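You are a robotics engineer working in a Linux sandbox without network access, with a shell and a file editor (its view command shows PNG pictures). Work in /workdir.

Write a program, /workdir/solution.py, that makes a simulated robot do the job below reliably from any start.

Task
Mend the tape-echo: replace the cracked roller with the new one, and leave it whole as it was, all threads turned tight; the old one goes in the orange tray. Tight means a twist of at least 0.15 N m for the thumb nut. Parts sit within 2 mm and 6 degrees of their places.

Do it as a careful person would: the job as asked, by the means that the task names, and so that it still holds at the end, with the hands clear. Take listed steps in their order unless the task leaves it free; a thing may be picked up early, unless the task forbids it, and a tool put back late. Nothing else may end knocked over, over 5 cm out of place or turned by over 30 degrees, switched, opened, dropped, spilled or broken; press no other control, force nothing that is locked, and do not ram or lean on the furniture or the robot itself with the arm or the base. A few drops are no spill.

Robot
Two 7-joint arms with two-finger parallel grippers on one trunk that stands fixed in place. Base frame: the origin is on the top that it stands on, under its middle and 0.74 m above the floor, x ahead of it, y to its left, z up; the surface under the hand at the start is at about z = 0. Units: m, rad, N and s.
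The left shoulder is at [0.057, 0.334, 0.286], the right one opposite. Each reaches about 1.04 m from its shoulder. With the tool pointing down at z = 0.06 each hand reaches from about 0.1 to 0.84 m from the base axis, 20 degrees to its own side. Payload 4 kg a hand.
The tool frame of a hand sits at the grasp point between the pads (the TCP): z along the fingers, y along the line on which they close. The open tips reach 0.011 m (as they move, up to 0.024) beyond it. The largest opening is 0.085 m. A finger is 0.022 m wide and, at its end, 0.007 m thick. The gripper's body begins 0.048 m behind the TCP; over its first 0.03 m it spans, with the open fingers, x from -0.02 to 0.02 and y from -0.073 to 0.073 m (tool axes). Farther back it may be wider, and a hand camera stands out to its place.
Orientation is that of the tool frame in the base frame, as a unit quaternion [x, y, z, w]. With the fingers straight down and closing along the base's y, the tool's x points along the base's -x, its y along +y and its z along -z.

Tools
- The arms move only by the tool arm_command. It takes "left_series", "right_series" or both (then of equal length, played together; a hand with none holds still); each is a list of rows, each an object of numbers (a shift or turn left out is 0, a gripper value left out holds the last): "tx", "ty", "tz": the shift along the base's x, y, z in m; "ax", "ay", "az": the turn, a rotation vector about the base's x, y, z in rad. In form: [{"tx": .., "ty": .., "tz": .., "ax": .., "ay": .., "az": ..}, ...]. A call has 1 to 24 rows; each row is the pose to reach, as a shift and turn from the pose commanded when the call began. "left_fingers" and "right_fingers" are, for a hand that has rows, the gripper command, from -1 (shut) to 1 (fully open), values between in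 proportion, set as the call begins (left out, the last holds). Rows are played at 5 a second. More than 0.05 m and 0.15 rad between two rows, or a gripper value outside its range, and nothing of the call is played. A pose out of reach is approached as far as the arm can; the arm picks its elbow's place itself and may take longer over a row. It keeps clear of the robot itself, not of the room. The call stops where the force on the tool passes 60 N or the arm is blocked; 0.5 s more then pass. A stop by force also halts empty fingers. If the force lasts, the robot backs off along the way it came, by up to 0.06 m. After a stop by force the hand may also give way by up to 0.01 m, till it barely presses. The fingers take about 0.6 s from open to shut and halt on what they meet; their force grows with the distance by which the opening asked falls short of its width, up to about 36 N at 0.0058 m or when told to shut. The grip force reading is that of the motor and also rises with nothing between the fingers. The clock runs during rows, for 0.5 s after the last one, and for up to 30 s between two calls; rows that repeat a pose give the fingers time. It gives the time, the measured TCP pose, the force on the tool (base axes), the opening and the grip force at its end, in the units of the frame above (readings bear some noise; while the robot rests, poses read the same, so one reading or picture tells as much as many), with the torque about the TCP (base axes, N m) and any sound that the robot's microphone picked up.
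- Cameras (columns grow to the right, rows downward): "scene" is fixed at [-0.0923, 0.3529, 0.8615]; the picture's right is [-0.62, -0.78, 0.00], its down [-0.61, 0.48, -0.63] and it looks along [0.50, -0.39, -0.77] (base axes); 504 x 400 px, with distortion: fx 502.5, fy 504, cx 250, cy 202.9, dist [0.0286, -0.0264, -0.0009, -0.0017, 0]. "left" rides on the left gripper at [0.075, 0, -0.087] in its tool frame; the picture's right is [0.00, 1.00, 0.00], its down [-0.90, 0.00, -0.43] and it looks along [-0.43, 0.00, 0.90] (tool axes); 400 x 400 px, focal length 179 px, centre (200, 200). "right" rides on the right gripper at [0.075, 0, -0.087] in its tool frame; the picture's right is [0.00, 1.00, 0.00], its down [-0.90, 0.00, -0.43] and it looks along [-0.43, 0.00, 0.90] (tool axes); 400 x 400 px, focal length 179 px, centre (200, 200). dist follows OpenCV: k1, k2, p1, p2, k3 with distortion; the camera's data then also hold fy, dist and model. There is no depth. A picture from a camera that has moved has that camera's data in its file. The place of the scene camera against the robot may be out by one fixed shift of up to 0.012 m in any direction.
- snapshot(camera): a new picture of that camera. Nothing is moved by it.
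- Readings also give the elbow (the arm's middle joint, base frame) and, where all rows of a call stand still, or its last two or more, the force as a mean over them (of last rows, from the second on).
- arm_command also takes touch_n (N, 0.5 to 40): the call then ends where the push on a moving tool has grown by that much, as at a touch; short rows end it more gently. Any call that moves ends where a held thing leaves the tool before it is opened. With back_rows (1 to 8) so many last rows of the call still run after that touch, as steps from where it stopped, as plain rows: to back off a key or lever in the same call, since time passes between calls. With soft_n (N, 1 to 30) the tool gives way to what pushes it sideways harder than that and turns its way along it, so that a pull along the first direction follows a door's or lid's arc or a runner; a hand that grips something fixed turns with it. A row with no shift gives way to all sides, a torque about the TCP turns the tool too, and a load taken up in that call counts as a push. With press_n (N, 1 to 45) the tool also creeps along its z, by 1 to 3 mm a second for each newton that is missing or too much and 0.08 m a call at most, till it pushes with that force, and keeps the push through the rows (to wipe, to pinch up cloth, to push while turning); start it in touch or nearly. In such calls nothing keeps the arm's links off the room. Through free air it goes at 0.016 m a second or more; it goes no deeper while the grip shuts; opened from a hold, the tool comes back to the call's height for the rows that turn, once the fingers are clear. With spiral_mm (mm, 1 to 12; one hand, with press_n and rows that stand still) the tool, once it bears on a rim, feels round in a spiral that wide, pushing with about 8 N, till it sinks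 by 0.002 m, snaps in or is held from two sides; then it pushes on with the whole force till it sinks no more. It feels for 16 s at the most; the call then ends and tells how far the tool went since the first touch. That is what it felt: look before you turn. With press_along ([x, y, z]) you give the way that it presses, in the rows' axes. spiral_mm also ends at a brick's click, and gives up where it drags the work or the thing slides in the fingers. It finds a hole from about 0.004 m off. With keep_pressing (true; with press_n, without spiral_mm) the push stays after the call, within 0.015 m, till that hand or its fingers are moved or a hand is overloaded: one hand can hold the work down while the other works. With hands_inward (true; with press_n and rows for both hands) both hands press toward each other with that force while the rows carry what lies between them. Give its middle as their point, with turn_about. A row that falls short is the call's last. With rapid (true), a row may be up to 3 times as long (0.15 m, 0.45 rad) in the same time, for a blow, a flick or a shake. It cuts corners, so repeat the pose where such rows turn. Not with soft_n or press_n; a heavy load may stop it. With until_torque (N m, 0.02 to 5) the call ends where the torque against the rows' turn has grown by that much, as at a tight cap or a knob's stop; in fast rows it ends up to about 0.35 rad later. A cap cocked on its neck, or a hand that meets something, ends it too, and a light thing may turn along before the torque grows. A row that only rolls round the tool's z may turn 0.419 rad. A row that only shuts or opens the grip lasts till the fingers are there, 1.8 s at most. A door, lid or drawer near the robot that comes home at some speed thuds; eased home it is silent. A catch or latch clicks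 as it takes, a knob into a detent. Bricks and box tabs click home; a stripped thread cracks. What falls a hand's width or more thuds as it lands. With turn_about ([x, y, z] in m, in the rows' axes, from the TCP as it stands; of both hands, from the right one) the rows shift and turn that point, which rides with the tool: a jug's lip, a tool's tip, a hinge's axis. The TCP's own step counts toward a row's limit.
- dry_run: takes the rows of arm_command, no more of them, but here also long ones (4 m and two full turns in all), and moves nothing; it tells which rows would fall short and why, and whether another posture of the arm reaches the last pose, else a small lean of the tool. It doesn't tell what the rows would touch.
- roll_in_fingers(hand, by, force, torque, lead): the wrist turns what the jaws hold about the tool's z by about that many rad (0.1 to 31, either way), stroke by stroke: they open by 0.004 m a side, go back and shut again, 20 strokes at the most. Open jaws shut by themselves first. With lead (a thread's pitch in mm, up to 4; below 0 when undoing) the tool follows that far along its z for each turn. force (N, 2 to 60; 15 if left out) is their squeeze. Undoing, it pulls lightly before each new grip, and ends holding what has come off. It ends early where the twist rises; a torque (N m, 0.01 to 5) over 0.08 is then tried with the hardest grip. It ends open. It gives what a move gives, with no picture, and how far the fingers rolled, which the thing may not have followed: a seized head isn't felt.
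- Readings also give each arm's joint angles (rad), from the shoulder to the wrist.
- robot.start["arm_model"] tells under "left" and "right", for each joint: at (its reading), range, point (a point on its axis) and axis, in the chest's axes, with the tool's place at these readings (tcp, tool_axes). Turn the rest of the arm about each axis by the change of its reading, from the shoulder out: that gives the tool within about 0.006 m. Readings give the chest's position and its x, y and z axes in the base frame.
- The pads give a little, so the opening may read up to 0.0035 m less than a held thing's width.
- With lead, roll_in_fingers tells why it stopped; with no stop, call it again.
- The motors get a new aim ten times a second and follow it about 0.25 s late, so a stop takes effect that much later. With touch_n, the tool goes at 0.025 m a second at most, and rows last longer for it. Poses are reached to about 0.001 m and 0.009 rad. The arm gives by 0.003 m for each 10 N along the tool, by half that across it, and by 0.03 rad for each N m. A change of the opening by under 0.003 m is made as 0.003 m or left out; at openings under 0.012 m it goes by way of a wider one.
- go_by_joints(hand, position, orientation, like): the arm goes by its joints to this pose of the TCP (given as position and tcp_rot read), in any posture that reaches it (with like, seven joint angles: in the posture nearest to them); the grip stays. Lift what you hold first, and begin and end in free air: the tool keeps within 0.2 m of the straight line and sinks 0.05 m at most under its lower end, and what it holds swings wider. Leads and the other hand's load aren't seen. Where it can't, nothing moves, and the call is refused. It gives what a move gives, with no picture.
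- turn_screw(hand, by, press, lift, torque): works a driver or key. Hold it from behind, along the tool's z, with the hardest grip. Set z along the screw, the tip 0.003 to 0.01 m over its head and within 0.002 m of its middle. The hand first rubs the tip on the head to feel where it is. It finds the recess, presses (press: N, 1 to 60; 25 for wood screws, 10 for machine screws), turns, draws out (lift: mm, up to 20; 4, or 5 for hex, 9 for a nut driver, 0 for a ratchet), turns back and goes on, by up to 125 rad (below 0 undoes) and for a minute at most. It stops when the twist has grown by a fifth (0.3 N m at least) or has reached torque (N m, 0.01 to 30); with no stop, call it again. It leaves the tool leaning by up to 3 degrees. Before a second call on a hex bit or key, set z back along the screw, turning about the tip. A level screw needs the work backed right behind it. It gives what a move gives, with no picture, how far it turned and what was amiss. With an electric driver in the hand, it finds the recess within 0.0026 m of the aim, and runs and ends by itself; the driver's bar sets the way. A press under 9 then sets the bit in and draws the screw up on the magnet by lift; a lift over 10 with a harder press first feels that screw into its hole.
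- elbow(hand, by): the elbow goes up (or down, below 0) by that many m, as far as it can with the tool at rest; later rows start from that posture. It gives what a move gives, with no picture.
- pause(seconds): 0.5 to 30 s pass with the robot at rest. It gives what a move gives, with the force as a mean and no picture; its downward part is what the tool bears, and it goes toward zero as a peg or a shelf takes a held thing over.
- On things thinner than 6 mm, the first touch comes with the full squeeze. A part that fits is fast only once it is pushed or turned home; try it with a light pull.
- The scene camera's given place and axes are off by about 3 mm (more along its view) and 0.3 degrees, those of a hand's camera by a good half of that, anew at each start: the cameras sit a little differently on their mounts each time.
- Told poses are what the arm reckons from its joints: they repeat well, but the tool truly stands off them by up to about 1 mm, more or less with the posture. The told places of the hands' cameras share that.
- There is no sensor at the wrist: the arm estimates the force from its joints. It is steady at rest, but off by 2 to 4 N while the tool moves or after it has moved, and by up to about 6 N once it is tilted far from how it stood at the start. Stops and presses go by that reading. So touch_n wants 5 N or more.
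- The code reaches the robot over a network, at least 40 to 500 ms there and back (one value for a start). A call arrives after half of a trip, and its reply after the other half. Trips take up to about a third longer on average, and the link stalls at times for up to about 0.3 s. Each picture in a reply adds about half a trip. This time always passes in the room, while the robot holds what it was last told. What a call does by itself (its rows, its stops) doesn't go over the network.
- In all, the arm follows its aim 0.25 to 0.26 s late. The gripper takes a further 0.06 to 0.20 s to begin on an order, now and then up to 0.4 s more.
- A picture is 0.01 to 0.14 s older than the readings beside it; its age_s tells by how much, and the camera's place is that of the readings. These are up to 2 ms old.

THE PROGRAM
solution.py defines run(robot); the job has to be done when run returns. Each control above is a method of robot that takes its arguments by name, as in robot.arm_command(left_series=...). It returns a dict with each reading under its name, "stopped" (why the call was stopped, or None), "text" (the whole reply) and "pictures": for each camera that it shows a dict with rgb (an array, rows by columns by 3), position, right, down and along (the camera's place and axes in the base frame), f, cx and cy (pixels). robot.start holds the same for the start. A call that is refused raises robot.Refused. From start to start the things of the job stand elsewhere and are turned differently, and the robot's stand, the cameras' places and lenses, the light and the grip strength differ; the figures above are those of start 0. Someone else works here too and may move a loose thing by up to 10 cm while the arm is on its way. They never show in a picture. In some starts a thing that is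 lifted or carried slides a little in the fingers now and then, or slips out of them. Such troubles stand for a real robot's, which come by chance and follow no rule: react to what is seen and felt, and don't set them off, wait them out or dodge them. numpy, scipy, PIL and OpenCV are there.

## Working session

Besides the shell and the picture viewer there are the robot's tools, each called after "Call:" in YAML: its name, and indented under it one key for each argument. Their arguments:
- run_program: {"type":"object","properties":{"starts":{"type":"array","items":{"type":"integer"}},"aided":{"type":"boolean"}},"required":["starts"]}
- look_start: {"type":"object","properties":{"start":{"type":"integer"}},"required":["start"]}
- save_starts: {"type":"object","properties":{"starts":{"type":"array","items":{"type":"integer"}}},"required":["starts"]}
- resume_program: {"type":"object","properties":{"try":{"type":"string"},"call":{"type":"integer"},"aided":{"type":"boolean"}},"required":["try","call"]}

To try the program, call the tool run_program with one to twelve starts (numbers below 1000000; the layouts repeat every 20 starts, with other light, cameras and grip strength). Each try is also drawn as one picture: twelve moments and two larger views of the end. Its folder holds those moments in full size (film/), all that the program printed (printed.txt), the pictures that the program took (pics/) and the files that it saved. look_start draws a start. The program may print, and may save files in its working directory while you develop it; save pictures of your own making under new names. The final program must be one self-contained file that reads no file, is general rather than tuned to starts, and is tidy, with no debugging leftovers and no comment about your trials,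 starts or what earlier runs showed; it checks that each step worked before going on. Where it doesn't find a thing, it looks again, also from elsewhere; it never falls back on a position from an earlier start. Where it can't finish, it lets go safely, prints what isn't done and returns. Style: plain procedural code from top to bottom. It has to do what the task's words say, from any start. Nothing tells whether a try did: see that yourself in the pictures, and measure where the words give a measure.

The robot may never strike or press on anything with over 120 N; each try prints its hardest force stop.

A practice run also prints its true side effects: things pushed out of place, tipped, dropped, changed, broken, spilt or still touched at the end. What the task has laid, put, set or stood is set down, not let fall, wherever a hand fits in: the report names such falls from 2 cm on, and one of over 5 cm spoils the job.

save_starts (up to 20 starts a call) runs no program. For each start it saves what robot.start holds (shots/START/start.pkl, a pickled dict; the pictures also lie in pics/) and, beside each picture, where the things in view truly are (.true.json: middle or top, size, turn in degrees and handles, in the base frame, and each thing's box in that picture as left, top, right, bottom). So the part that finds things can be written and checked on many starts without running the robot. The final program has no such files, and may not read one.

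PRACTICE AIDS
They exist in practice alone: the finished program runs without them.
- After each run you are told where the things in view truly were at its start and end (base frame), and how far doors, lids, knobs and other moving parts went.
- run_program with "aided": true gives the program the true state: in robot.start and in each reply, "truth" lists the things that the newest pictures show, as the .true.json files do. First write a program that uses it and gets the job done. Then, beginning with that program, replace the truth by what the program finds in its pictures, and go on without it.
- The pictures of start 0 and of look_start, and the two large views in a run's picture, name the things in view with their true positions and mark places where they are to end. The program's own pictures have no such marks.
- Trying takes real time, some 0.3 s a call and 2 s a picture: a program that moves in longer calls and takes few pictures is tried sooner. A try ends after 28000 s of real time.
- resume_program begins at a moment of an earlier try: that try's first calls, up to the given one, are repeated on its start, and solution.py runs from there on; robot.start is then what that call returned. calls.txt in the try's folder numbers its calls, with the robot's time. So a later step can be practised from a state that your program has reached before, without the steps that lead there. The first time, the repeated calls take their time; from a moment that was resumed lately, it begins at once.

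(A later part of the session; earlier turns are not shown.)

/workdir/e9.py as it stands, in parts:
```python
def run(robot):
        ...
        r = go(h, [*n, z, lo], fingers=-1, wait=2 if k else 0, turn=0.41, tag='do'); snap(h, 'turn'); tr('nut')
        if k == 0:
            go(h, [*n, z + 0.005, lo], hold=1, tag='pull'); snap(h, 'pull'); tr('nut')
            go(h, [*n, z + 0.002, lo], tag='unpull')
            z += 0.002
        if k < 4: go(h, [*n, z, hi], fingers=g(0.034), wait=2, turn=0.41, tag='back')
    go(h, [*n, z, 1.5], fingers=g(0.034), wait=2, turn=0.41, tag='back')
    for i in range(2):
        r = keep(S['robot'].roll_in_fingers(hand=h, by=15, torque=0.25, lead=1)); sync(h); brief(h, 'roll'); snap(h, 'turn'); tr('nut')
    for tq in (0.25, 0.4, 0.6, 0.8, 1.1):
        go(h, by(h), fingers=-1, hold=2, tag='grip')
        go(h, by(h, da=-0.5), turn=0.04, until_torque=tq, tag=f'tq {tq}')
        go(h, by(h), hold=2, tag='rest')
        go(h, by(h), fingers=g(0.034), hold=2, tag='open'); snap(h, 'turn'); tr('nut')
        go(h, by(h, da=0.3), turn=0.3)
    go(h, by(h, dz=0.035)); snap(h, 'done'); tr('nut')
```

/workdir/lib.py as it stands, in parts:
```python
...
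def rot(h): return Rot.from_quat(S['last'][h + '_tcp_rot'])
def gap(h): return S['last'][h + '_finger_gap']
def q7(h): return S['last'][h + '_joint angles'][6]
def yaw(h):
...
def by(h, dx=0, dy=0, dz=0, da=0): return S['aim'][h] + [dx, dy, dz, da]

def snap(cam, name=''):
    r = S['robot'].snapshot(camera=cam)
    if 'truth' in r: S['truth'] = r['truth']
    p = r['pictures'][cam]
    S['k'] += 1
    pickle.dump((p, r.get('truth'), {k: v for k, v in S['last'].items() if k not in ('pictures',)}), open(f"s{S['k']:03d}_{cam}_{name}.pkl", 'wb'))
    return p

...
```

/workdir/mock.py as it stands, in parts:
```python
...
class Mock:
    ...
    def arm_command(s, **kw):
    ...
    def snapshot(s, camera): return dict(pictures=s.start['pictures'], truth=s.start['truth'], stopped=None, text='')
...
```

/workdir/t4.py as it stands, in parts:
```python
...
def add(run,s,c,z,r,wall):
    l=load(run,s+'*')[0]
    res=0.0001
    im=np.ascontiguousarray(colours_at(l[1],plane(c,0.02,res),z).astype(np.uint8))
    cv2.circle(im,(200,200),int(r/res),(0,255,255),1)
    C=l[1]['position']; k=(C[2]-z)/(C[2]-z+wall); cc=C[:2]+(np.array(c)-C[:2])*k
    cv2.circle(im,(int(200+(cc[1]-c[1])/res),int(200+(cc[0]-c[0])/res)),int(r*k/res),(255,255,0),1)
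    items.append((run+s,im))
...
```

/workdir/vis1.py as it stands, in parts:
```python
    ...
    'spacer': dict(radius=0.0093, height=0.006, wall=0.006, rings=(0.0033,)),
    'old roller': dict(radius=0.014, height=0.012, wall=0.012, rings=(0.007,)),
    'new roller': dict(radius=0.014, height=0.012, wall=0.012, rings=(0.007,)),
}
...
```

View /workdir/v/a.png

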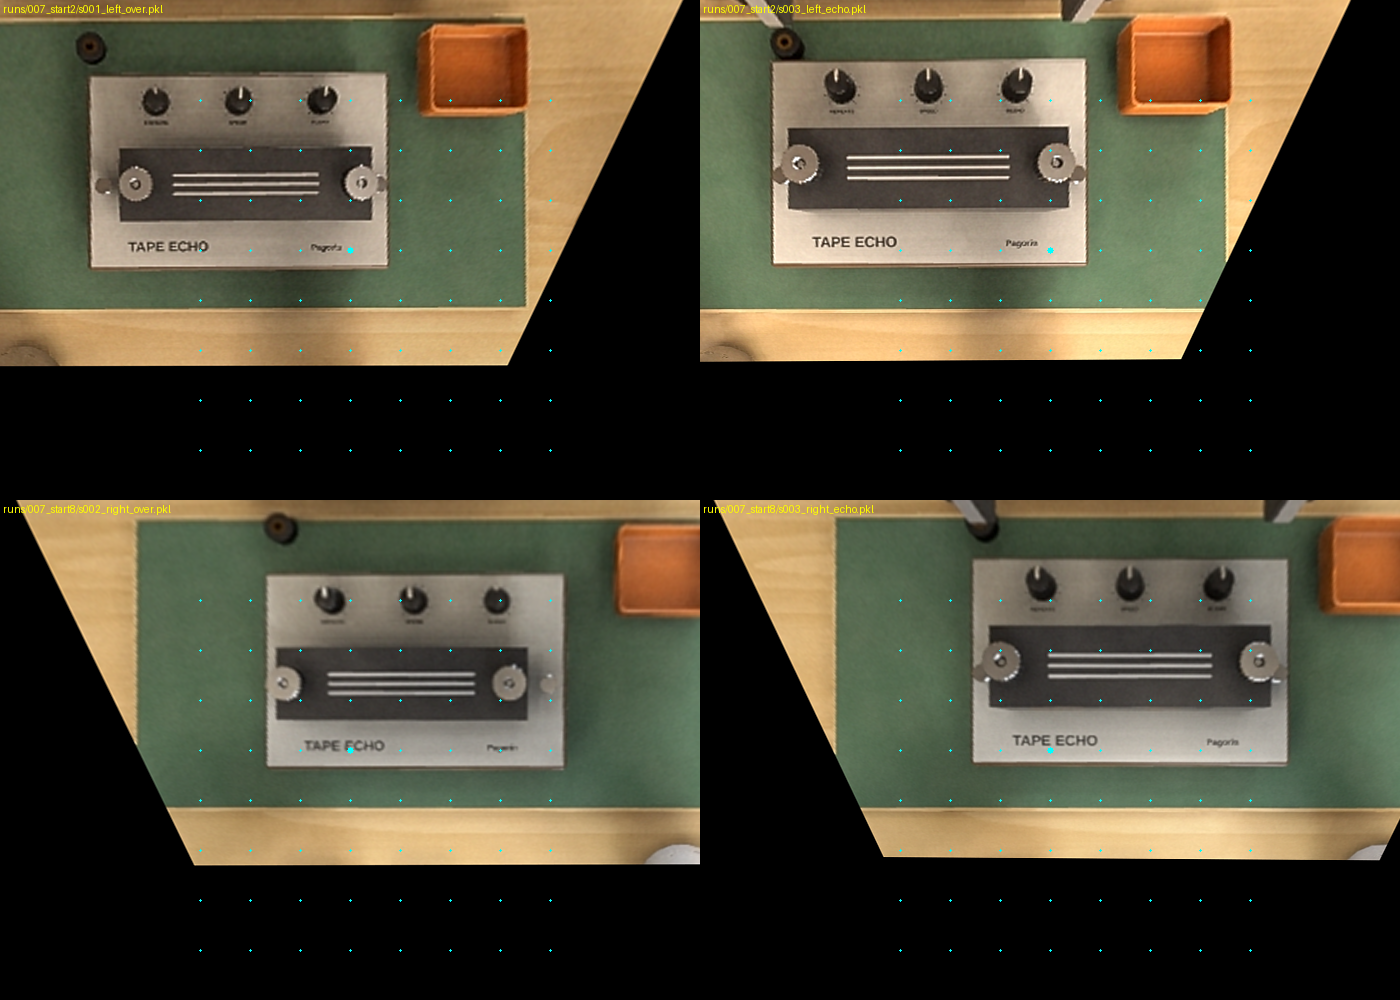

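View /workdir/runs/011_start0/film.png

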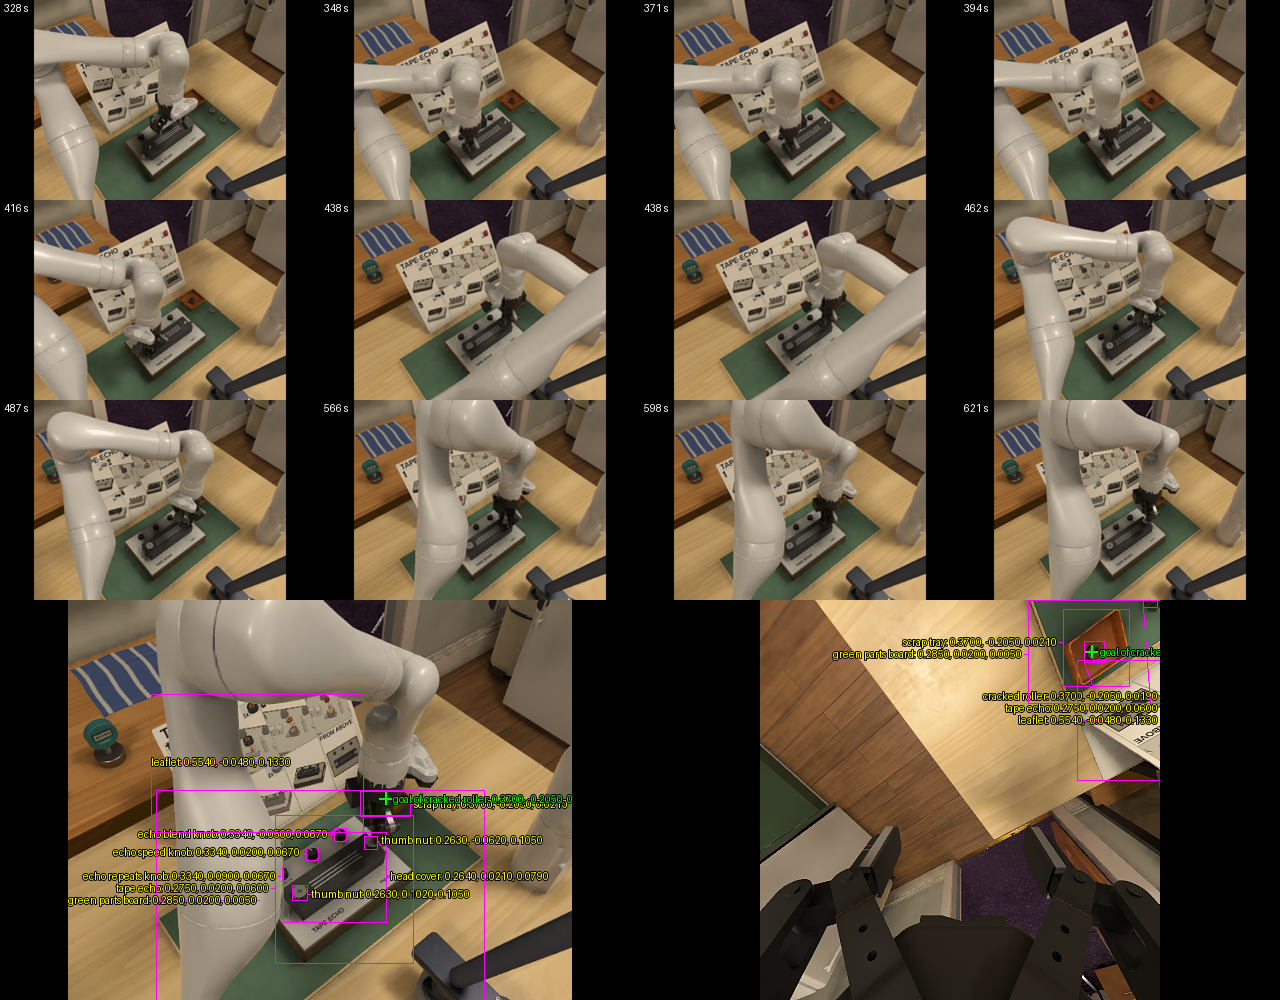

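```bash
cd /workdir; grep -l REFUSED runs/*/printed.txt; cat > core.py <<'EOF'
"""Mend the tape echo: open it, swap the cracked roller for the new one and close it again.

One hand does the work, with its own camera. A place is [x, y, floor, angle]: where a thing's
middle is, the height that it stands on, and the hand's yaw for it. Lengths are in m.
"""
import cv2
import numpy as np
from scipy.optimize import least_squares
from scipy.spatial.transform import Rotation
from scipy.special import erf

SIDE = {'left': 1, 'right': -1}
SHOULDER = np.array([0.057, 0.334, 0.286])
UNTANGLED = [0.0, 0.3, -0.6, 1.5, 0.2, 1.4, 2.4]
WIDE = 0.085

# The echo, in its own axes: x toward the knobs, y to the left.
BOARD, DECK, COVER_SEAT, NUT_SEAT, THREAD_START = 0.009, 0.059, 0.060, 0.098, 0.104
COVER_AT = (-0.012, 0.0)
STUDS = {'left nut': (-0.012, 0.082), 'right nut': (-0.012, -0.082)}
SPINDLE = (-0.0185, -0.045)
SPINDLE_YAW = np.radians(-27)  # the fingers pass between stud, capstan and heads
STACK = {'old roller': 0.064, 'spacer': 0.076, 'cap': 0.082}
FITTINGS = [  # middle, half sizes, top
    ((0.0, 0.0), (0.085, 0.13), DECK),
    *[((0.059, y), (0.013, 0.013), 0.076) for y in (-0.07, 0.0, 0.07)],
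    *[((-0.012, y), (0.004, 0.004), 0.110) for y in (-0.082, 0.082)],
    *[((-0.012, y), (0.007, 0.007), 0.080) for y in (-0.11, 0.11)],
    ((-0.002, 0.02), (0.008, 0.03), 0.080),
    ((-0.011, -0.045), (0.015, 0.004), 0.086),
    ((-0.0185, -0.042), (0.007, 0.022), 0.064),
]
PITCH = 0.001
THREAD_TURN = 39.0
STROKE = np.radians([-78, 243])
TIGHT = 0.22

# grip: the TCP's height over a held part's foot; lead: how far its pin stands over its seat;
# ring: the radius of the hole or hub that shows on top.
NUT = dict(kind='nut', width=0.024, height=0.014, grip=0.026, lead=0.006, ring=0.003)
ROLLER = dict(width=0.028, height=0.012, grip=0.025, lead=0.022, ring=0.007)
PARTS = {
    'left nut': NUT,
    'right nut': NUT,
    'old roller': dict(ROLLER, kind='old roller'),
    'new roller': dict(ROLLER, kind='new roller'),
    'spacer': dict(kind='spacer', width=0.018, height=0.006, grip=0.0245, lead=0.010, ring=0.0033),
    'cap': dict(kind='cap', width=0.0155, height=0.009, grip=0.0245, lead=0.004, ring=None),
    'cover': dict(kind='cover', width=0.056, length=0.192, height=0.038, grip=0.036, lead=0.015),
    'tray': dict(kind='tray', width=0.09, length=0.08, height=0.024),
}

job = {}


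class Mishap(Exception):
    """One attempt went wrong; the step can be tried again."""


class Trouble(Exception):
    """The job cannot be finished."""


# ---------------------------------------------------------------- geometry

def turned(angle):
    c, s = np.cos(angle), np.sin(angle)
    return np.array([[c, -s], [s, c]])


def nearest_turn(angle, near, period):
    return angle + period * np.round((near - angle) / period)


def apart(a, b):
    return np.linalg.norm(np.subtract(a[:2], b[:2]))


def on_echo(xy):
    return job['echo'][:2] + np.asarray(xy) @ turned(job['echo'][2]).T


def set_echo(cover):
    angle = nearest_turn(cover[3] - np.pi / 2, 0, np.pi)
    job['echo'] = np.append(cover[:2] - turned(angle) @ COVER_AT, angle)


def within_reach(xy, z, hand):
    """The point nearest to xy where the hand can point straight down at height z."""
    shoulder = SHOULDER * (1, SIDE[hand], 1)
    rise = z + 0.31 - shoulder[2]
    least, most = np.sqrt(np.maximum(np.array([0.277, 0.695]) ** 2 - rise ** 2, 0))
    out = np.asarray(xy[:2]) - shoulder[:2]
    return shoulder[:2] + out * np.clip(np.linalg.norm(out), least, most) / np.linalg.norm(out)


def reaches(place, hand):
    return all(apart(within_reach(place, z, hand), place) < 0.002 for z in (place[2] + 0.025, 0.15))


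def block_of(name, place):
    part = PARTS[name]
    half = np.array([part.get('length', part['width']), part['width']]) / 2
    return place[:2], half, place[3], place[2] + part['height']


def blocks(without):
    """What stands in the way, each as middle, half sizes, angle and top."""
    fixed = [(on_echo(xy), half, job['echo'][2], top) for xy, half, top in FITTINGS]
    return fixed + [block_of(name, place) for name, place in job['places'].items() if name != without]


def gap_to(block, xy):
    """How far the points lie outside a block, seen from above (below 0: inside)."""
    over = np.abs((xy - block[0]) @ turned(block[2])) - block[1]
    return np.linalg.norm(np.maximum(over, 0), axis=-1) + np.minimum(over.max(-1), 0)


def floor_at(xy, name):
    """The height that a loose thing comes to rest on at these points."""
    places, angle = job['places'], job['echo'][2]
    tops = [(on_echo((0.01, 0)), (0.145, 0.29), angle, BOARD), (on_echo((0, 0)), (0.085, 0.13), angle, DECK)]
    if 'cover' in places and name != 'cover':
        tops.append(block_of('cover', places['cover']))
    if 'tray' in places and name != 'tray':
        tops.append((*block_of('tray', places['tray'])[:3], places['tray'][2] + 0.004))
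    return np.max([np.where(gap_to(top, xy) < 0, top[3], 0.0) for top in tops], axis=0)


def opening_for(name):
    return min(PARTS[name]['width'] + (0.018 if name == 'cover' else 0.012), WIDE)


def crowding(name, place, obstacles):
    """0 where the part, and the open hand round it, keep clear of the obstacles; more the worse."""
    part, half_open = PARTS[name], opening_for(name) / 2
    points = []
    for y in np.arange(-0.07, 0.071, 0.005):
        rise = np.interp(abs(y) - half_open, [0.008, 0.011, 0.035], [-0.024, 0.005, 0.035])
        points += [(x, y, rise) for x in np.array([-1, 0, 1]) * (0.012 if rise < 0.01 else 0.018)]
    points += [(x, y, 0.06) for x in (-0.1, -0.075, -0.05) for y in (-0.03, 0, 0.03)]
    points += [(x, y, -part['grip']) for x in np.linspace(-0.5, 0.5, 21) * part.get('length', part['width'])
               for y in np.array([-0.5, 0, 0.5]) * part['width']]
    points = np.array(points)
    xy = place[:2] + points[:, :2] @ turned(place[3]).T
    z = place[2] + part['grip'] + points[:, 2]
    return sum(np.sum(np.maximum(0.007 - gap_to(block, xy[z < block[3] - 0.002]), 0) ** 2) for block in obstacles)


def roomiest_yaw(name, place):
    leaflet = [(on_echo((0.3, 0)), (0.13 - 0.36 * z, 0.3), job['echo'][2], z + 0.03) for z in (0, 0.03, 0.06, 0.09)]
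    obstacles = blocks(name) + leaflet
    yaws = job['echo'][2] + SIDE[job['hand']] * np.radians(np.arange(-75, 211, 15))
    return min(yaws, key=lambda yaw: crowding(name, np.append(place[:3], yaw), obstacles) + 1e-6 * abs(yaw))


def free_spot(name, hands):
    """Where to lay a part aside: on the deck's front if it fits there, else on the board."""
    obstacles = blocks(name) + job['shunned']
    if PARTS[name] is NUT:
        cover = job['seats']['cover']
        obstacles += [(cover[:2], (0.096, 0.032), cover[3], NUT_SEAT), (cover[:2], (0.016, 0.08), cover[3], NUT_SEAT)]
    side = -SIDE[job['worker']]
    deck = [(x, y) for x in np.arange(-0.066, -0.03, 0.005) for y in np.arange(-0.11, 0.111, 0.005)]
    board = [(x, s * y) for x in np.arange(-0.1, 0.1, 0.01) for y in np.arange(0.18, 0.26, 0.01) for s in (1, -1)]
    deck.sort(key=lambda xy: apart(on_echo(xy), job['aim'][job['hand']]) + 3 * xy[0])
    board.sort(key=lambda xy: apart(xy, (-0.07, side * 0.21)))
    for xy in board if name == 'cover' else deck + board:
        spot = np.array([*on_echo(xy), floor_at(on_echo(xy), name), job['echo'][2]])
        if all(reaches(spot, hand) for hand in hands) and crowding(name, spot, obstacles) == 0:
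            return spot
    raise Trouble(f'there is no room to lay the {name} down')


# ---------------------------------------------------------------- seeing

def look():
    """A picture from the hand's camera, with the camera's place corrected."""
    hand = job['hand']
    picture = dict(job['robot'].snapshot(camera=hand)['pictures'][hand])
    return corrected(picture, job['camera error'][hand])


def heading(picture):
    return np.arctan2(picture['down'][1], picture['down'][0])


def corrected(picture, error):
    return dict(picture, position=picture['position'] + np.append(turned(heading(picture)) @ error[:2], error[2]))


def grid(middle, half, cell):
    steps = np.arange(-round(half / cell), round(half / cell) + 1) * cell
    return np.stack(np.meshgrid(middle[0] + steps, middle[1] + steps, indexing='ij'), -1)


def pixels_of(picture, xy, z):
    ray = np.dstack([xy, np.full(xy.shape[:2], z)]) - picture['position']
    depth = np.maximum(ray @ picture['along'], 1e-3)
    column = picture['cx'] - 0.5 + picture['f'] * (ray @ picture['right']) / depth
    row = picture['cy'] - 0.5 + picture['f'] * (ray @ picture['down']) / depth
    return column.astype(np.float32), row.astype(np.float32)


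def from_above(picture, xy, z):
    """The picture's colours at a grid of points on the level z."""
    rgb = np.asarray(picture['rgb'], np.float32)
    return cv2.remap(rgb, *pixels_of(picture, xy, z), cv2.INTER_LINEAR, borderMode=cv2.BORDER_REPLICATE)


def stripes(xy, angle, scale, blur):
    """The three white stripes along the cover."""
    along, across = np.moveaxis(xy @ turned(angle) / scale, -1, 0)
    ends = 1 + erf((0.055 - np.abs(along)) / blur)
    return ends * sum(np.exp(-((across - offset) / blur) ** 2) for offset in (-0.007, 0, 0.007))


def standardised(values):
    return (values - values.mean()) / (values.std() + 1e-6)


def fit_stripes(picture, near, z, half):
    """The stripes' middle, angle and seeming scale on the level z, and how well they match (up to 1)."""
    xy, window = grid(near, half + 0.07, 0.001), grid((0, 0), 0.07, 0.001)
    grey = from_above(picture, xy, z).mean(2)
    matches = []
    for angle in np.radians(np.arange(0, 180, 4)):
        inside = (np.abs(window @ turned(angle)) < (0.066, 0.022)).all(2)
        pattern = np.zeros(inside.shape, np.float32)
        pattern[inside] = standardised(stripes(window[inside], angle, 1, 0.002))
        box = np.float32(inside / inside.sum())
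        spread = cv2.matchTemplate(grey ** 2, box, cv2.TM_CCORR) - cv2.matchTemplate(grey, box, cv2.TM_CCORR) ** 2
        match = cv2.matchTemplate(grey, pattern * box, cv2.TM_CCORR) / np.sqrt(np.abs(spread) + 25)
        i, j = np.unravel_index(match.argmax(), match.shape)
        matches.append((match[i, j], *xy[i + 70, j + 70], angle))
    _, x, y, angle = max(matches)
    xy = grid((0, 0), 0.063, 0.0005)[:, 96:-96] @ turned(angle).T + (x, y)
    grey = standardised(from_above(picture, xy, z).mean(2))
    fit = least_squares(lambda q: (standardised(stripes(xy - q[:2], *q[2:])) - grey).ravel(),
                        [x, y, angle, 1, 0.0018], x_scale=[0.001, 0.001, 0.01, 0.01, 0.001], max_nfev=30)
    return fit.x[:2], fit.x[2], fit.x[3], 1 - np.mean(fit.fun ** 2) / 2


def see_cover(picture, near, floor, half):
    xy, angle, scale, match = fit_stripes(picture, near, floor + PARTS['cover']['height'], half)
    if match > 0.8 and abs(scale - 1) < 0.07:
        return match - abs(scale - 1), np.array([*xy, floor, angle])


def see_tray(picture, near, floor, half):
    xy = grid(near, half + 0.07, 0.001)
    red, green, blue = np.moveaxis(np.log(from_above(picture, xy, floor + 0.014) + 8), -1, 0)
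    orange = np.uint8((red - green > 0.55) & (green - blue > 0.35))
    orange = cv2.morphologyEx(orange, cv2.MORPH_OPEN, np.ones((3, 3), np.uint8))
    outlines = cv2.findContours(orange, cv2.RETR_EXTERNAL, cv2.CHAIN_APPROX_SIMPLE)[0]
    for outline in sorted(outlines, key=cv2.contourArea, reverse=True):
        (column, row), sides, _ = cv2.minAreaRect(outline)
        if 70 < min(sides) and max(sides) < 115 and cv2.contourArea(outline) > 0.6 * np.prod(sides):
            return 1.0, np.array([*(xy[0, 0] + np.array([row, column]) * 0.001), floor, job['echo'][2]])


def edges(shades, cell):
    """Each point's edge as a vector at twice its angle, of a length that levels off at 1."""
    gx, gy = np.gradient(cv2.GaussianBlur(shades, (0, 0), 0.0005 / cell), cell * 1000, axis=(0, 1))
    xx, yy, xy = (gx * gx).mean(2), (gy * gy).mean(2), (gx * gy).mean(2)
    strength = np.sqrt(xx + yy) + 1e-6
    return np.dstack([xx - yy, 2 * xy]) / (strength * (strength + 0.1))[..., None]


def shifted(image, by):
    matrix = np.array([[1, 0, -by[1]], [0, 1, -by[0]]], float)
    return cv2.warpAffine(image, matrix, image.shape[::-1], borderMode=cv2.BORDER_REPLICATE)


def ring_colour(shades, inner, outer, cell):
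    """Brightness, redness and yellowness (all as logarithms) of a ring round each point."""
    radius = np.linalg.norm(grid((0, 0), outer, cell), axis=2)
    ring = np.float32((radius >= inner) & (radius <= outer))
    red, green, blue = np.moveaxis(cv2.filter2D(shades, -1, ring / ring.sum()), -1, 0)
    return (red + green + blue) / 3, red - green, green - blue


def coloured_like(part, shades, cell):
    radius = part['width'] / 2
    light, red, yellow = ring_colour(shades, 0.65 * radius, 0.88 * radius, cell)
    _, _, hub_yellow = ring_colour(shades, 0.28 * radius, 0.45 * radius, cell)
    grey = (red > -0.1) & (red < 0.26) & (yellow < 0.36)
    return {
        'nut': grey & (light > 3.9) & (hub_yellow < yellow + 0.15),
        'cap': red - yellow > 0.4,
        'spacer': (red > 0.18) & (yellow - red > 0.25),
        'new roller': grey & (hub_yellow > yellow + 0.15),
        'old roller': (red > 0.24) & (hub_yellow > yellow + 0.1),
    }[part['kind']]


def round_scores(picture, part, xy, floor, cell):
    """How well the part would fit the picture with its middle at each point: outline, ring and colour."""
    shades = np.log(from_above(picture, xy, floor + part['height']) + 8)
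    top, foot = edges(shades, cell), edges(np.log(from_above(picture, xy, floor) + 8), cell)
    to_camera = picture['position'][:2] - xy
    outline = ring = 0
    for angle in np.arange(32) * np.pi / 16:
        out, radial = turned(angle)[:, 0], np.float32(turned(2 * angle)[:, 0])
        rim = out * part['width'] / 2 / cell
        outline += np.where(to_camera @ out > 0, shifted(foot @ radial, rim), shifted(top @ radial, rim)) / 32
        if part['ring']:
            ring += shifted(top @ radial, out * part['ring'] / cell) / 32
    score = (2 * outline + ring) / 3 if part['ring'] else outline
    return score * coloured_like(part, shades, cell)


def see_round(picture, name, near, floor, half):
    part, wide = PARTS[name], half > 0.05
    cell = 0.001 if wide else 0.0004
    xy = grid(near, half + part['width'] / 2, cell)
    score = round_scores(picture, part, xy, floor, cell) * (np.abs(xy - near[:2]).max(2) <= half)
    if wide:
        column, row = pixels_of(picture, xy, floor + part['height'])
        score *= (floor_at(xy, name) == floor) & (np.abs(column - 200) < 192) & (row > 8) & (row < 215)
        for block in blocks(name) + job['shunned']:
            score *= (block[3] < floor + 0.005) | (gap_to(block, xy) > 0) | (block[1][1] > 0.04)
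    best = np.unravel_index(score.argmax(), score.shape)
    if score[best] > 0.25:
        return score[best], np.array([*xy[best], floor, 0.0])


def see(picture, name, near, floors, half):
    """The place of a thing within half of near, on one of these floors, or None."""
    if name in ('cover', 'tray'):
        found = [(see_cover if name == 'cover' else see_tray)(picture, near, floor, half) for floor in floors]
    else:
        found = [see_round(picture, name, near, floor, half) for floor in floors]
    return max(filter(None, found), key=lambda hit: hit[0], default=(0, None))[1]


def scan(picture, name):
    """The place of a thing anywhere in the picture, or None."""
    height = picture['position'][2]
    middle = picture['position'][:2] + 0.2 * height * turned(heading(picture))[:, 0]
    half = 0.65 * height
    floors = [BOARD] if name == 'tray' else np.unique(floor_at(grid(middle, half, 0.01), name))
    return see(picture, name, middle, floors, half)


# ---------------------------------------------------------------- moving

def reading(what):
    return job['reading'][f"{job['hand']}_{what}"]


def measured():
    """The TCP's position and yaw; the wrist's joint tells which full turn the yaw is in."""
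    x, y, _ = Rotation.from_quat(reading('tcp_rot')).apply([-1, 0, 0])
    roughly = SIDE[job['hand']] * (2.0 - reading('joint angles')[6])
    return np.append(reading('position'), nearest_turn(np.arctan2(y, x), roughly, 2 * np.pi))


def aim():
    return job['aim'][job['hand']]


def holds(name):
    return -0.005 < reading('finger_gap') - PARTS[name]['width'] < 0.003


def move(goal, opening=None, step=0.045, wait=0, **options):
    """Go straight to [x, y, z, yaw], the tool upright. Returns why the move was stopped, if it was."""
    hand, change = job['hand'], np.subtract(goal, aim())
    lean = np.cross(Rotation.from_quat(reading('tcp_rot')).apply([0, 0, 1]), [0, 0, -1])[:2]
    if abs(change[3]) > 0.5:
        options['rapid'] = True
    if abs(change[3]) > 0.5 or not change.any():
        lean *= 0
    whole = np.r_[change[:3], lean, change[3]]
    turn = 0.41 if 'rapid' in options else 0.14
    count = int(np.ceil(max(np.linalg.norm(whole[:3]) / step, np.linalg.norm(whole[3:]) / turn, 1)))
    count = min(count, 24 - wait)
    shares = [0] * wait + [(i + 1) / count for i in range(count)]
    options[hand + '_series'] = [dict(zip(('tx', 'ty', 'tz', 'ax', 'ay', 'az'), (whole * s).tolist())) for s in shares]
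    if opening is not None:
        options[hand + '_fingers'] = 2 * opening / WIDE - 1
    job['reading'] = job['robot'].arm_command(**options)

    # Rows count from the commanded pose, which is not told: keep an estimate of it.
    stopped, miss = job['reading']['stopped'], measured() - goal
    job['aim'][hand] = goal + miss * (1 if stopped or np.linalg.norm(miss[:3]) > 0.003 else 0.25)
    if job['held'] and not holds(job['held']):
        name, job['held'] = job['held'], None
        job['places'][name] = np.array([*aim()[:2], floor_at(aim()[:2], name), aim()[3]])
        raise Mishap(f'the {name} slipped out of the fingers')
    if 'touch_n' not in options and 'press_n' not in options and (stopped or np.linalg.norm(miss[:3]) > 0.012):
        raise Mishap(f'the arm did not get there ({stopped or "out of reach"})')
    return stopped


def at_height(z):
    return np.array([*aim()[:2], z, aim()[3]])


def fingers(opening):
    move(aim(), opening, wait=1)


def feel(goal, force, step=0.004):
    """Go slowly till the tool meets something. Returns the height reached."""
    move(goal, step=step, touch_n=force)
    return measured()[2]


def clear_height(xy):
    """The lowest height at which the hand and what it holds pass over everything on the way to xy."""
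    name = job['held']
    if name in (None, 'cover'):
        return 0.158 if name else 0.15
    way = np.linspace(aim()[:2], xy[:2], 60)
    tops = [block[3] for block in blocks(name) if gap_to(block, way).min() < 0.03]
    return max(tops + [BOARD]) + 0.012 + PARTS[name]['grip']


def travel(xy, z, yaw, opening=None):
    if apart(xy, aim()) > 0.012 or abs(yaw - aim()[3]) > 0.1:
        high = max(clear_height(xy), z)
        if aim()[2] < high - 0.003:
            move(at_height(high))
        move([*xy[:2], high, yaw], opening)
        if high == z:
            return
    move([*xy[:2], z, yaw], opening)


def park():
    side = SIDE[job['hand']]
    move(at_height(max(aim()[2], 0.25)))
    move([0.36, side * 0.25, 0.34, 0])
    move([0.38, side * 0.52, 0.36, side * 1.1])


def change_hands():
    park()
    job['hand'] = 'left' if job['hand'] == 'right' else 'right'
    move([0.33, SIDE[job['hand']] * 0.17, 0.3, 0])


# ---------------------------------------------------------------- finding, taking and laying

def close_in(name, place):
    """Hover over a thing till two looks in a row agree on its place. None if it is not there."""
    part = PARTS[name]
    hover = part['height'] + {'cover': 0.062, 'tray': 0.1}.get(name, 0.045)
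    opening = None if job['held'] else opening_for(name) + (0.011 if name == 'cover' else 0.004)
    for looks in range(5):
        travel(place, place[2] + hover, place[3], opening)
        seen = see(look(), name, place, [place[2]], 0.04 if name == 'tray' else 0.018)
        if seen is None:
            return None
        seen[3] = nearest_turn(seen[3], place[3], np.pi) if name == 'cover' else place[3]
        if looks and apart(seen, place) < (0.004 if name == 'tray' else 0.0012):
            return seen
        place = seen


def with_yaw(name, place, last):
    """The place, with the yaw to take the thing by."""
    seat, side = job['seats'].get(name), SIDE[job['hand']]
    if name == 'tray':
        yaw = job['echo'][2]
    elif name == 'cover':
        yaw = nearest_turn(nearest_turn(place[3], last[3], np.pi), side * 1.4, 2 * np.pi)
    elif seat is not None and apart(place, seat) < 0.005 and place[2] > DECK:
        yaw = seat[3]
    else:
        yaw = roomiest_yaw(name, place)
    return np.append(place[:3], yaw)


def lookouts(near):
    posts = [on_echo((x, y)) for x in (0.13, -0.01) for y in (0, 0.15, -0.15, 0.3, -0.3)]
    posts.sort(key=lambda post: apart(post, near))
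    above = np.array([min(near[0] + 0.04, on_echo((0.13, 0))[0]), near[1]])
    return [above] + posts[:3] + [above] + posts[3:]


def locate(name):
    """Find a thing and hover over it, looking round from several places if it is not where it was."""
    last = job['places'].get(name)
    known = [] if last is None else [last]
    if last is not None and name in job['seats'] and 0 < apart(last, job['seats'][name]) < 0.02:
        known.append(job['seats'][name])
    for source in known + lookouts(on_echo((0.1, 0)) if last is None else last):
        place = source
        if len(source) == 2:
            travel(within_reach(source, 0.17, job['hand']), 0.17, 0, None if job['held'] else WIDE)
            place = scan(look(), name)
            if place is None:
                continue
        if not reaches(place, job['hand']):
            other = 'left' if job['hand'] == 'right' else 'right'
            if job['held'] or not reaches(place, other):
                continue
            change_hands()
        place = close_in(name, with_yaw(name, place, last))
        if place is not None:
            job['places'][name] = place
            return place
    raise Trouble(f'the {name} was not found')


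def grip(name, place):
    level = place[2] + PARTS[name]['grip']
    move([*place[:2], level + 0.02, place[3]], opening_for(name))
    if feel([*place[:2], level, place[3]], 10) > level + 0.003:
        raise Mishap(f'the fingers met something on the way to the {name}')
    fingers(0)
    if not holds(name):
        fingers(opening_for(name))
        raise Mishap(f'the fingers missed the {name}')


def pick(name):
    place = locate(name)
    grip(name, place)
    job['held'] = name
    move(at_height(aim()[2] + 0.028), step=0.01)


def release(place):
    name, job['held'] = job['held'], None
    job['places'][name] = place
    fingers(opening_for(name))
    move(at_height(aim()[2] + 0.03))


def lay(spot):
    """Set the held part down on a spot and let go of it."""
    name = job['held']
    level = spot[2] + PARTS[name]['grip']
    travel(spot, level + 0.018, spot[3])
    for _ in range(2):
        if feel([*spot[:2], level - 0.008, spot[3]], 7) < level + 0.009:
            return release(spot)
    job['shunned'].append(block_of(name, spot))
    raise Mishap(f'something is in the way under the {name}')


def lay_aside(name):
    lay(free_spot(name, {job['hand'], job['worker']}))


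def bring(name, deliver):
    """Pick a part up wherever it lies and deliver it; after a mishap, find it and begin again."""
    for _ in range(6):
        try:
            if job['held'] != name:
                pick(name)
            if job['hand'] == job['worker']:
                return deliver(name)
            lay_aside(name)
            change_hands()
        except Mishap as mishap:
            print(f'Trying again: {mishap}.')
            recover(name)
    raise Trouble(f'the {name} could not be brought to its place')


def recover(name):
    """Get clear, and put down a part that is still held so that it is gripped afresh."""
    for _ in range(3):
        try:
            move(at_height(max(aim()[2], clear_height(aim()))), step=0.02)
            if job['held']:
                lay_aside(name)
            return
        except Mishap as mishap:
            print(f'Trying again: {mishap}.')
    raise Trouble('the hand could not get clear')


# ---------------------------------------------------------------- the steps of the job

def spread_arms():
    """Bring both arms, in a plain posture, to where their cameras overlook the table."""
    for hand, side in SIDE.items():
        job['hand'] = hand
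        job['aim'][hand] = measured()
        joints = reading('joint angles')
        if abs(joints[0]) > 1.5 or joints[6] < 0:
            move([0.38, side * max(0.28, side * aim()[1]), 0.40, aim()[3]])
            job['reading'] = job['robot'].go_by_joints(hand=hand, position=[0.38, side * 0.25, 0.40],
                                                       orientation=[0, 1, 0, 0], like=UNTANGLED)
            job['aim'][hand] = measured()
    for hand, side in SIDE.items():
        job['hand'] = hand
        move([0.33, side * 0.17, 0.32, 0], WIDE)


def find_echo():
    """Find the echo by its cover, and the tray and the new roller beside it."""
    for x, y, z in [(0.33, 0.17, 0.32), (0.40, 0.15, 0.38), (0.34, 0.3, 0.34)]:
        pictures = []
        for hand, side in SIDE.items():
            job['hand'] = hand
            move([x, side * y, z, 0])
            pictures.append(look())
        hits = [see_cover(picture, picture['position'] + (0.07, 0, 0), COVER_SEAT, 0.24) for picture in pictures]
        if any(hits):
            break
    else:
        raise Trouble('the echo was not found')
    cover = max(filter(None, hits), key=lambda hit: hit[0])[1]
    set_echo(cover)
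    job['places']['cover'] = cover
    for name in ('tray', 'new roller'):
        for picture in pictures:
            place = scan(picture, name)
            if place is not None:
                job['places'].setdefault(name, place)
    job['worker'] = 'left' if cover[1] > 0 else 'right'
    job['hand'] = 'right' if cover[1] > 0 else 'left'
    park()
    job['hand'] = job['worker']


def calibrate():
    """Look at the cover from three sides: that tells where it is, and how the camera really sits."""
    hand, cover = job['hand'], job['places']['cover']
    z = COVER_SEAT + PARTS['cover']['height']
    pictures = []
    for quarter in (2, 1, 0):
        travel(cover, 0.16, job['echo'][2] + SIDE[hand] * quarter * np.pi / 2, WIDE)
        pictures.append(look())
    error = np.zeros(3)
    for _ in range(3):
        middles, angles, scales, matches = zip(*[fit_stripes(corrected(p, error), cover, z, 0.015) for p in pictures])
        if min(matches) < 0.7:
            raise Trouble('the cover cannot be made out from close by')
        system = np.vstack([np.hstack([np.eye(2), -turned(heading(p))]) for p in pictures])
        solution = np.linalg.lstsq(system, np.ravel(middles), rcond=None)[0]
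        error += [*solution[2:], (pictures[0]['position'][2] - z) * (2 / (scales[0] + scales[2]) - 1)]
    job['camera error'][hand] = error
    set_echo(np.array([*solution[:2], COVER_SEAT, np.mean(angles)]))
    note_seats()
    job['places'].update({name: job['seats'][name] for name in ('cover', *STUDS)})


def note_seats():
    angle = job['echo'][2]
    job['seats']['cover'] = np.array([*on_echo(COVER_AT), COVER_SEAT, angle + SIDE[job['worker']] * np.pi / 2])
    for name, stud in STUDS.items():
        job['seats'][name] = np.array([*on_echo(stud), NUT_SEAT, angle])


def stroke_ends():
    """The least and the greatest yaw of a stroke at a nut."""
    return np.sort(STROKE * SIDE[job['hand']])


def stroke(yaw, opening):
    """Turn the hand about a stud to this yaw; a gripped nut is followed along its thread."""
    rise = 0 if opening else PITCH * (yaw - aim()[3]) / (2 * np.pi)
    start = measured()[3]
    move([*aim()[:2], aim()[2] + rise, yaw], opening, wait=2)
    if not opening and not holds('left nut'):
        raise Trouble('the fingers lost their hold on a nut')
    return abs(measured()[3] - start)


def comes_off():
    """A light pull on the gripped nut: does it follow?"""
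    start = aim()
    if feel(at_height(start[2] + 0.005), 8, step=0.002) > start[2] + 0.003:
        return True
    move(start)
    return False


def unscrew(name):
    low, high = stroke_ends()
    place = locate(name)
    travel(place, 0.15, low)
    grip(name, np.append(place[:3], low))
    done = 0
    for _ in range(12):
        done += stroke(high, 0)
        if done > THREAD_TURN - 1.5 and comes_off():
            job['held'] = name
            job['seats'][name] = np.array([*place[:2], THREAD_START, place[3]])
            return
        stroke(low, opening_for(name))
        move(at_height(min(aim()[2], THREAD_START + NUT['grip'])))
    raise Trouble(f'the {name} does not come off')


def take_nut_off(name):
    unscrew(name)
    bring(name, lay_aside)


def take_cover_off():
    cover = locate('cover')
    set_echo(cover)
    note_seats()
    for name in STUDS:
        job['seats'][name][2] = THREAD_START
    job['seats']['cover'] = cover
    bring('cover', lay_aside)
    for name, floor in STACK.items():
        job['places'][name] = job['seats'][name] = np.array([*on_echo(SPINDLE), floor, job['echo'][2] + SPINDLE_YAW])
    job['seats']['new roller'] = job['seats']['old roller']


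def put_in_tray(name):
    tray = locate('tray')
    lay(np.append([*tray[:2], tray[2] + 0.004], tray[3]))
    if apart(locate(name), tray) > 0.035:
        raise Mishap('the old roller is not in the tray')


def lower_onto_pin(name, seat):
    """Bring the held part down over its pin, feeling for the hole if it lands on the pin's end."""
    part = PARTS[name]
    level = seat[2] + part['grip']
    travel(seat, level + part['lead'] + 0.01, seat[3])
    if feel([*seat[:2], level - 0.005, seat[3]], 7) > level + 0.0015:
        move(aim(), press_n=9, spiral_mm=5)
    if measured()[2] > level + part['lead'] - 0.002:
        raise Mishap(f'the {name} does not go onto its pin')


def check_seated(name):
    seat = job['seats'][name]
    release(seat)
    place = close_in(name, seat)
    if place is None or apart(place, seat) > 0.003:
        raise Mishap(f'the {name} is not in its seat')
    return place


def seat_part(name):
    lower_onto_pin(name, job['seats'][name])
    check_seated(name)


def press_cap_on(name):
    seat = job['seats'][name]
    level = seat[2] + PARTS[name]['grip']
    travel(seat, level + 0.014, seat[3])
    feel([*seat[:2], level - 0.012, seat[3]], 20, step=0.002)
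    if 'snap' not in job['reading']['text']:
        move(aim(), press_n=20, spiral_mm=5)
    if 'snap' not in job['reading']['text']:
        raise Mishap('the cap did not snap home')
    check_seated(name)


def start_nut(name):
    low, high = stroke_ends()
    lower_onto_pin(name, np.append(job['seats'][name][:3], high))
    move(at_height(aim()[2] - 0.0015))
    stroke(low, 0)
    move(at_height(aim()[2] + 0.001))
    if comes_off():
        raise Mishap(f'the {name} did not catch its thread')
    job['held'] = None
    job['places'][name] = job['seats'][name]


def screw_nut_on(name):
    low, high = stroke_ends()
    bring(name, start_nut)
    done = high - low
    for _ in range(10):
        if done < THREAD_TURN - 0.5:
            stroke(high, opening_for(name))
            done += stroke(max(low, high - (THREAD_TURN - done)), 0)
    stroke((low + high) / 2, opening_for(name))
    for _ in range(3):
        job['reading'] = job['robot'].roll_in_fingers(hand=job['hand'], by=10, torque=TIGHT, lead=PITCH * 1000)
        job['aim'][job['hand']] = measured()
        if 'torque asked' in (job['reading']['stopped'] or ''):
            break
    else:
        raise Trouble(f'the {name} does not get tight')
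    job['seats'][name][2] = NUT_SEAT
    job['held'] = name
    try:
        check_seated(name)
    except Mishap as mishap:
        raise Trouble(str(mishap)) from mishap


def hands_clear():
    if job['held']:
        feel(at_height(0.02), 7, step=0.02)
        job['held'] = None
    fingers(min(reading('finger_gap') + 0.012, WIDE))
    move(at_height(max(aim()[2], 0.25)))


STEPS = [
    ('spread the arms', spread_arms),
    ('find the echo', find_echo),
    ('measure the echo', calibrate),
    ('take the left nut off', take_nut_off, 'left nut'),
    ('take the right nut off', take_nut_off, 'right nut'),
    ('take the cover off', take_cover_off),
    ('take the cap off', bring, 'cap', lay_aside),
    ('take the spacer off', bring, 'spacer', lay_aside),
    ('put the cracked roller in the tray', bring, 'old roller', put_in_tray),
    ('put the new roller on', bring, 'new roller', seat_part),
    ('put the spacer back', bring, 'spacer', seat_part),
    ('press the cap on', bring, 'cap', press_cap_on),
    ('put the cover back', bring, 'cover', seat_part),
    ('screw the left nut on', screw_nut_on, 'left nut'),
    ('screw the right nut on', screw_nut_on, 'right nut'),
]


def run(robot):
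    job.clear()
    job.update({'robot': robot, 'reading': robot.start, 'hand': 'left', 'held': None, 'aim': {}, 'places': {},
                'seats': {}, 'shunned': [], 'camera error': {hand: np.zeros(3) for hand in SIDE}})
    for index, (_, step, *arguments) in enumerate(STEPS):
        try:
            step(*arguments)
        except (Trouble, Mishap, robot.Refused) as trouble:
            print(f'Stopped: {trouble}. Not done:', ', '.join(rest[0] for rest in STEPS[index:]) + '.')
            break
    else:
        print('The echo is mended.')
    try:
        hands_clear()
    except (Mishap, robot.Refused) as trouble:
        print(f'The hand could not be drawn back: {trouble}.')
EOF
```

```text
(no output)
```

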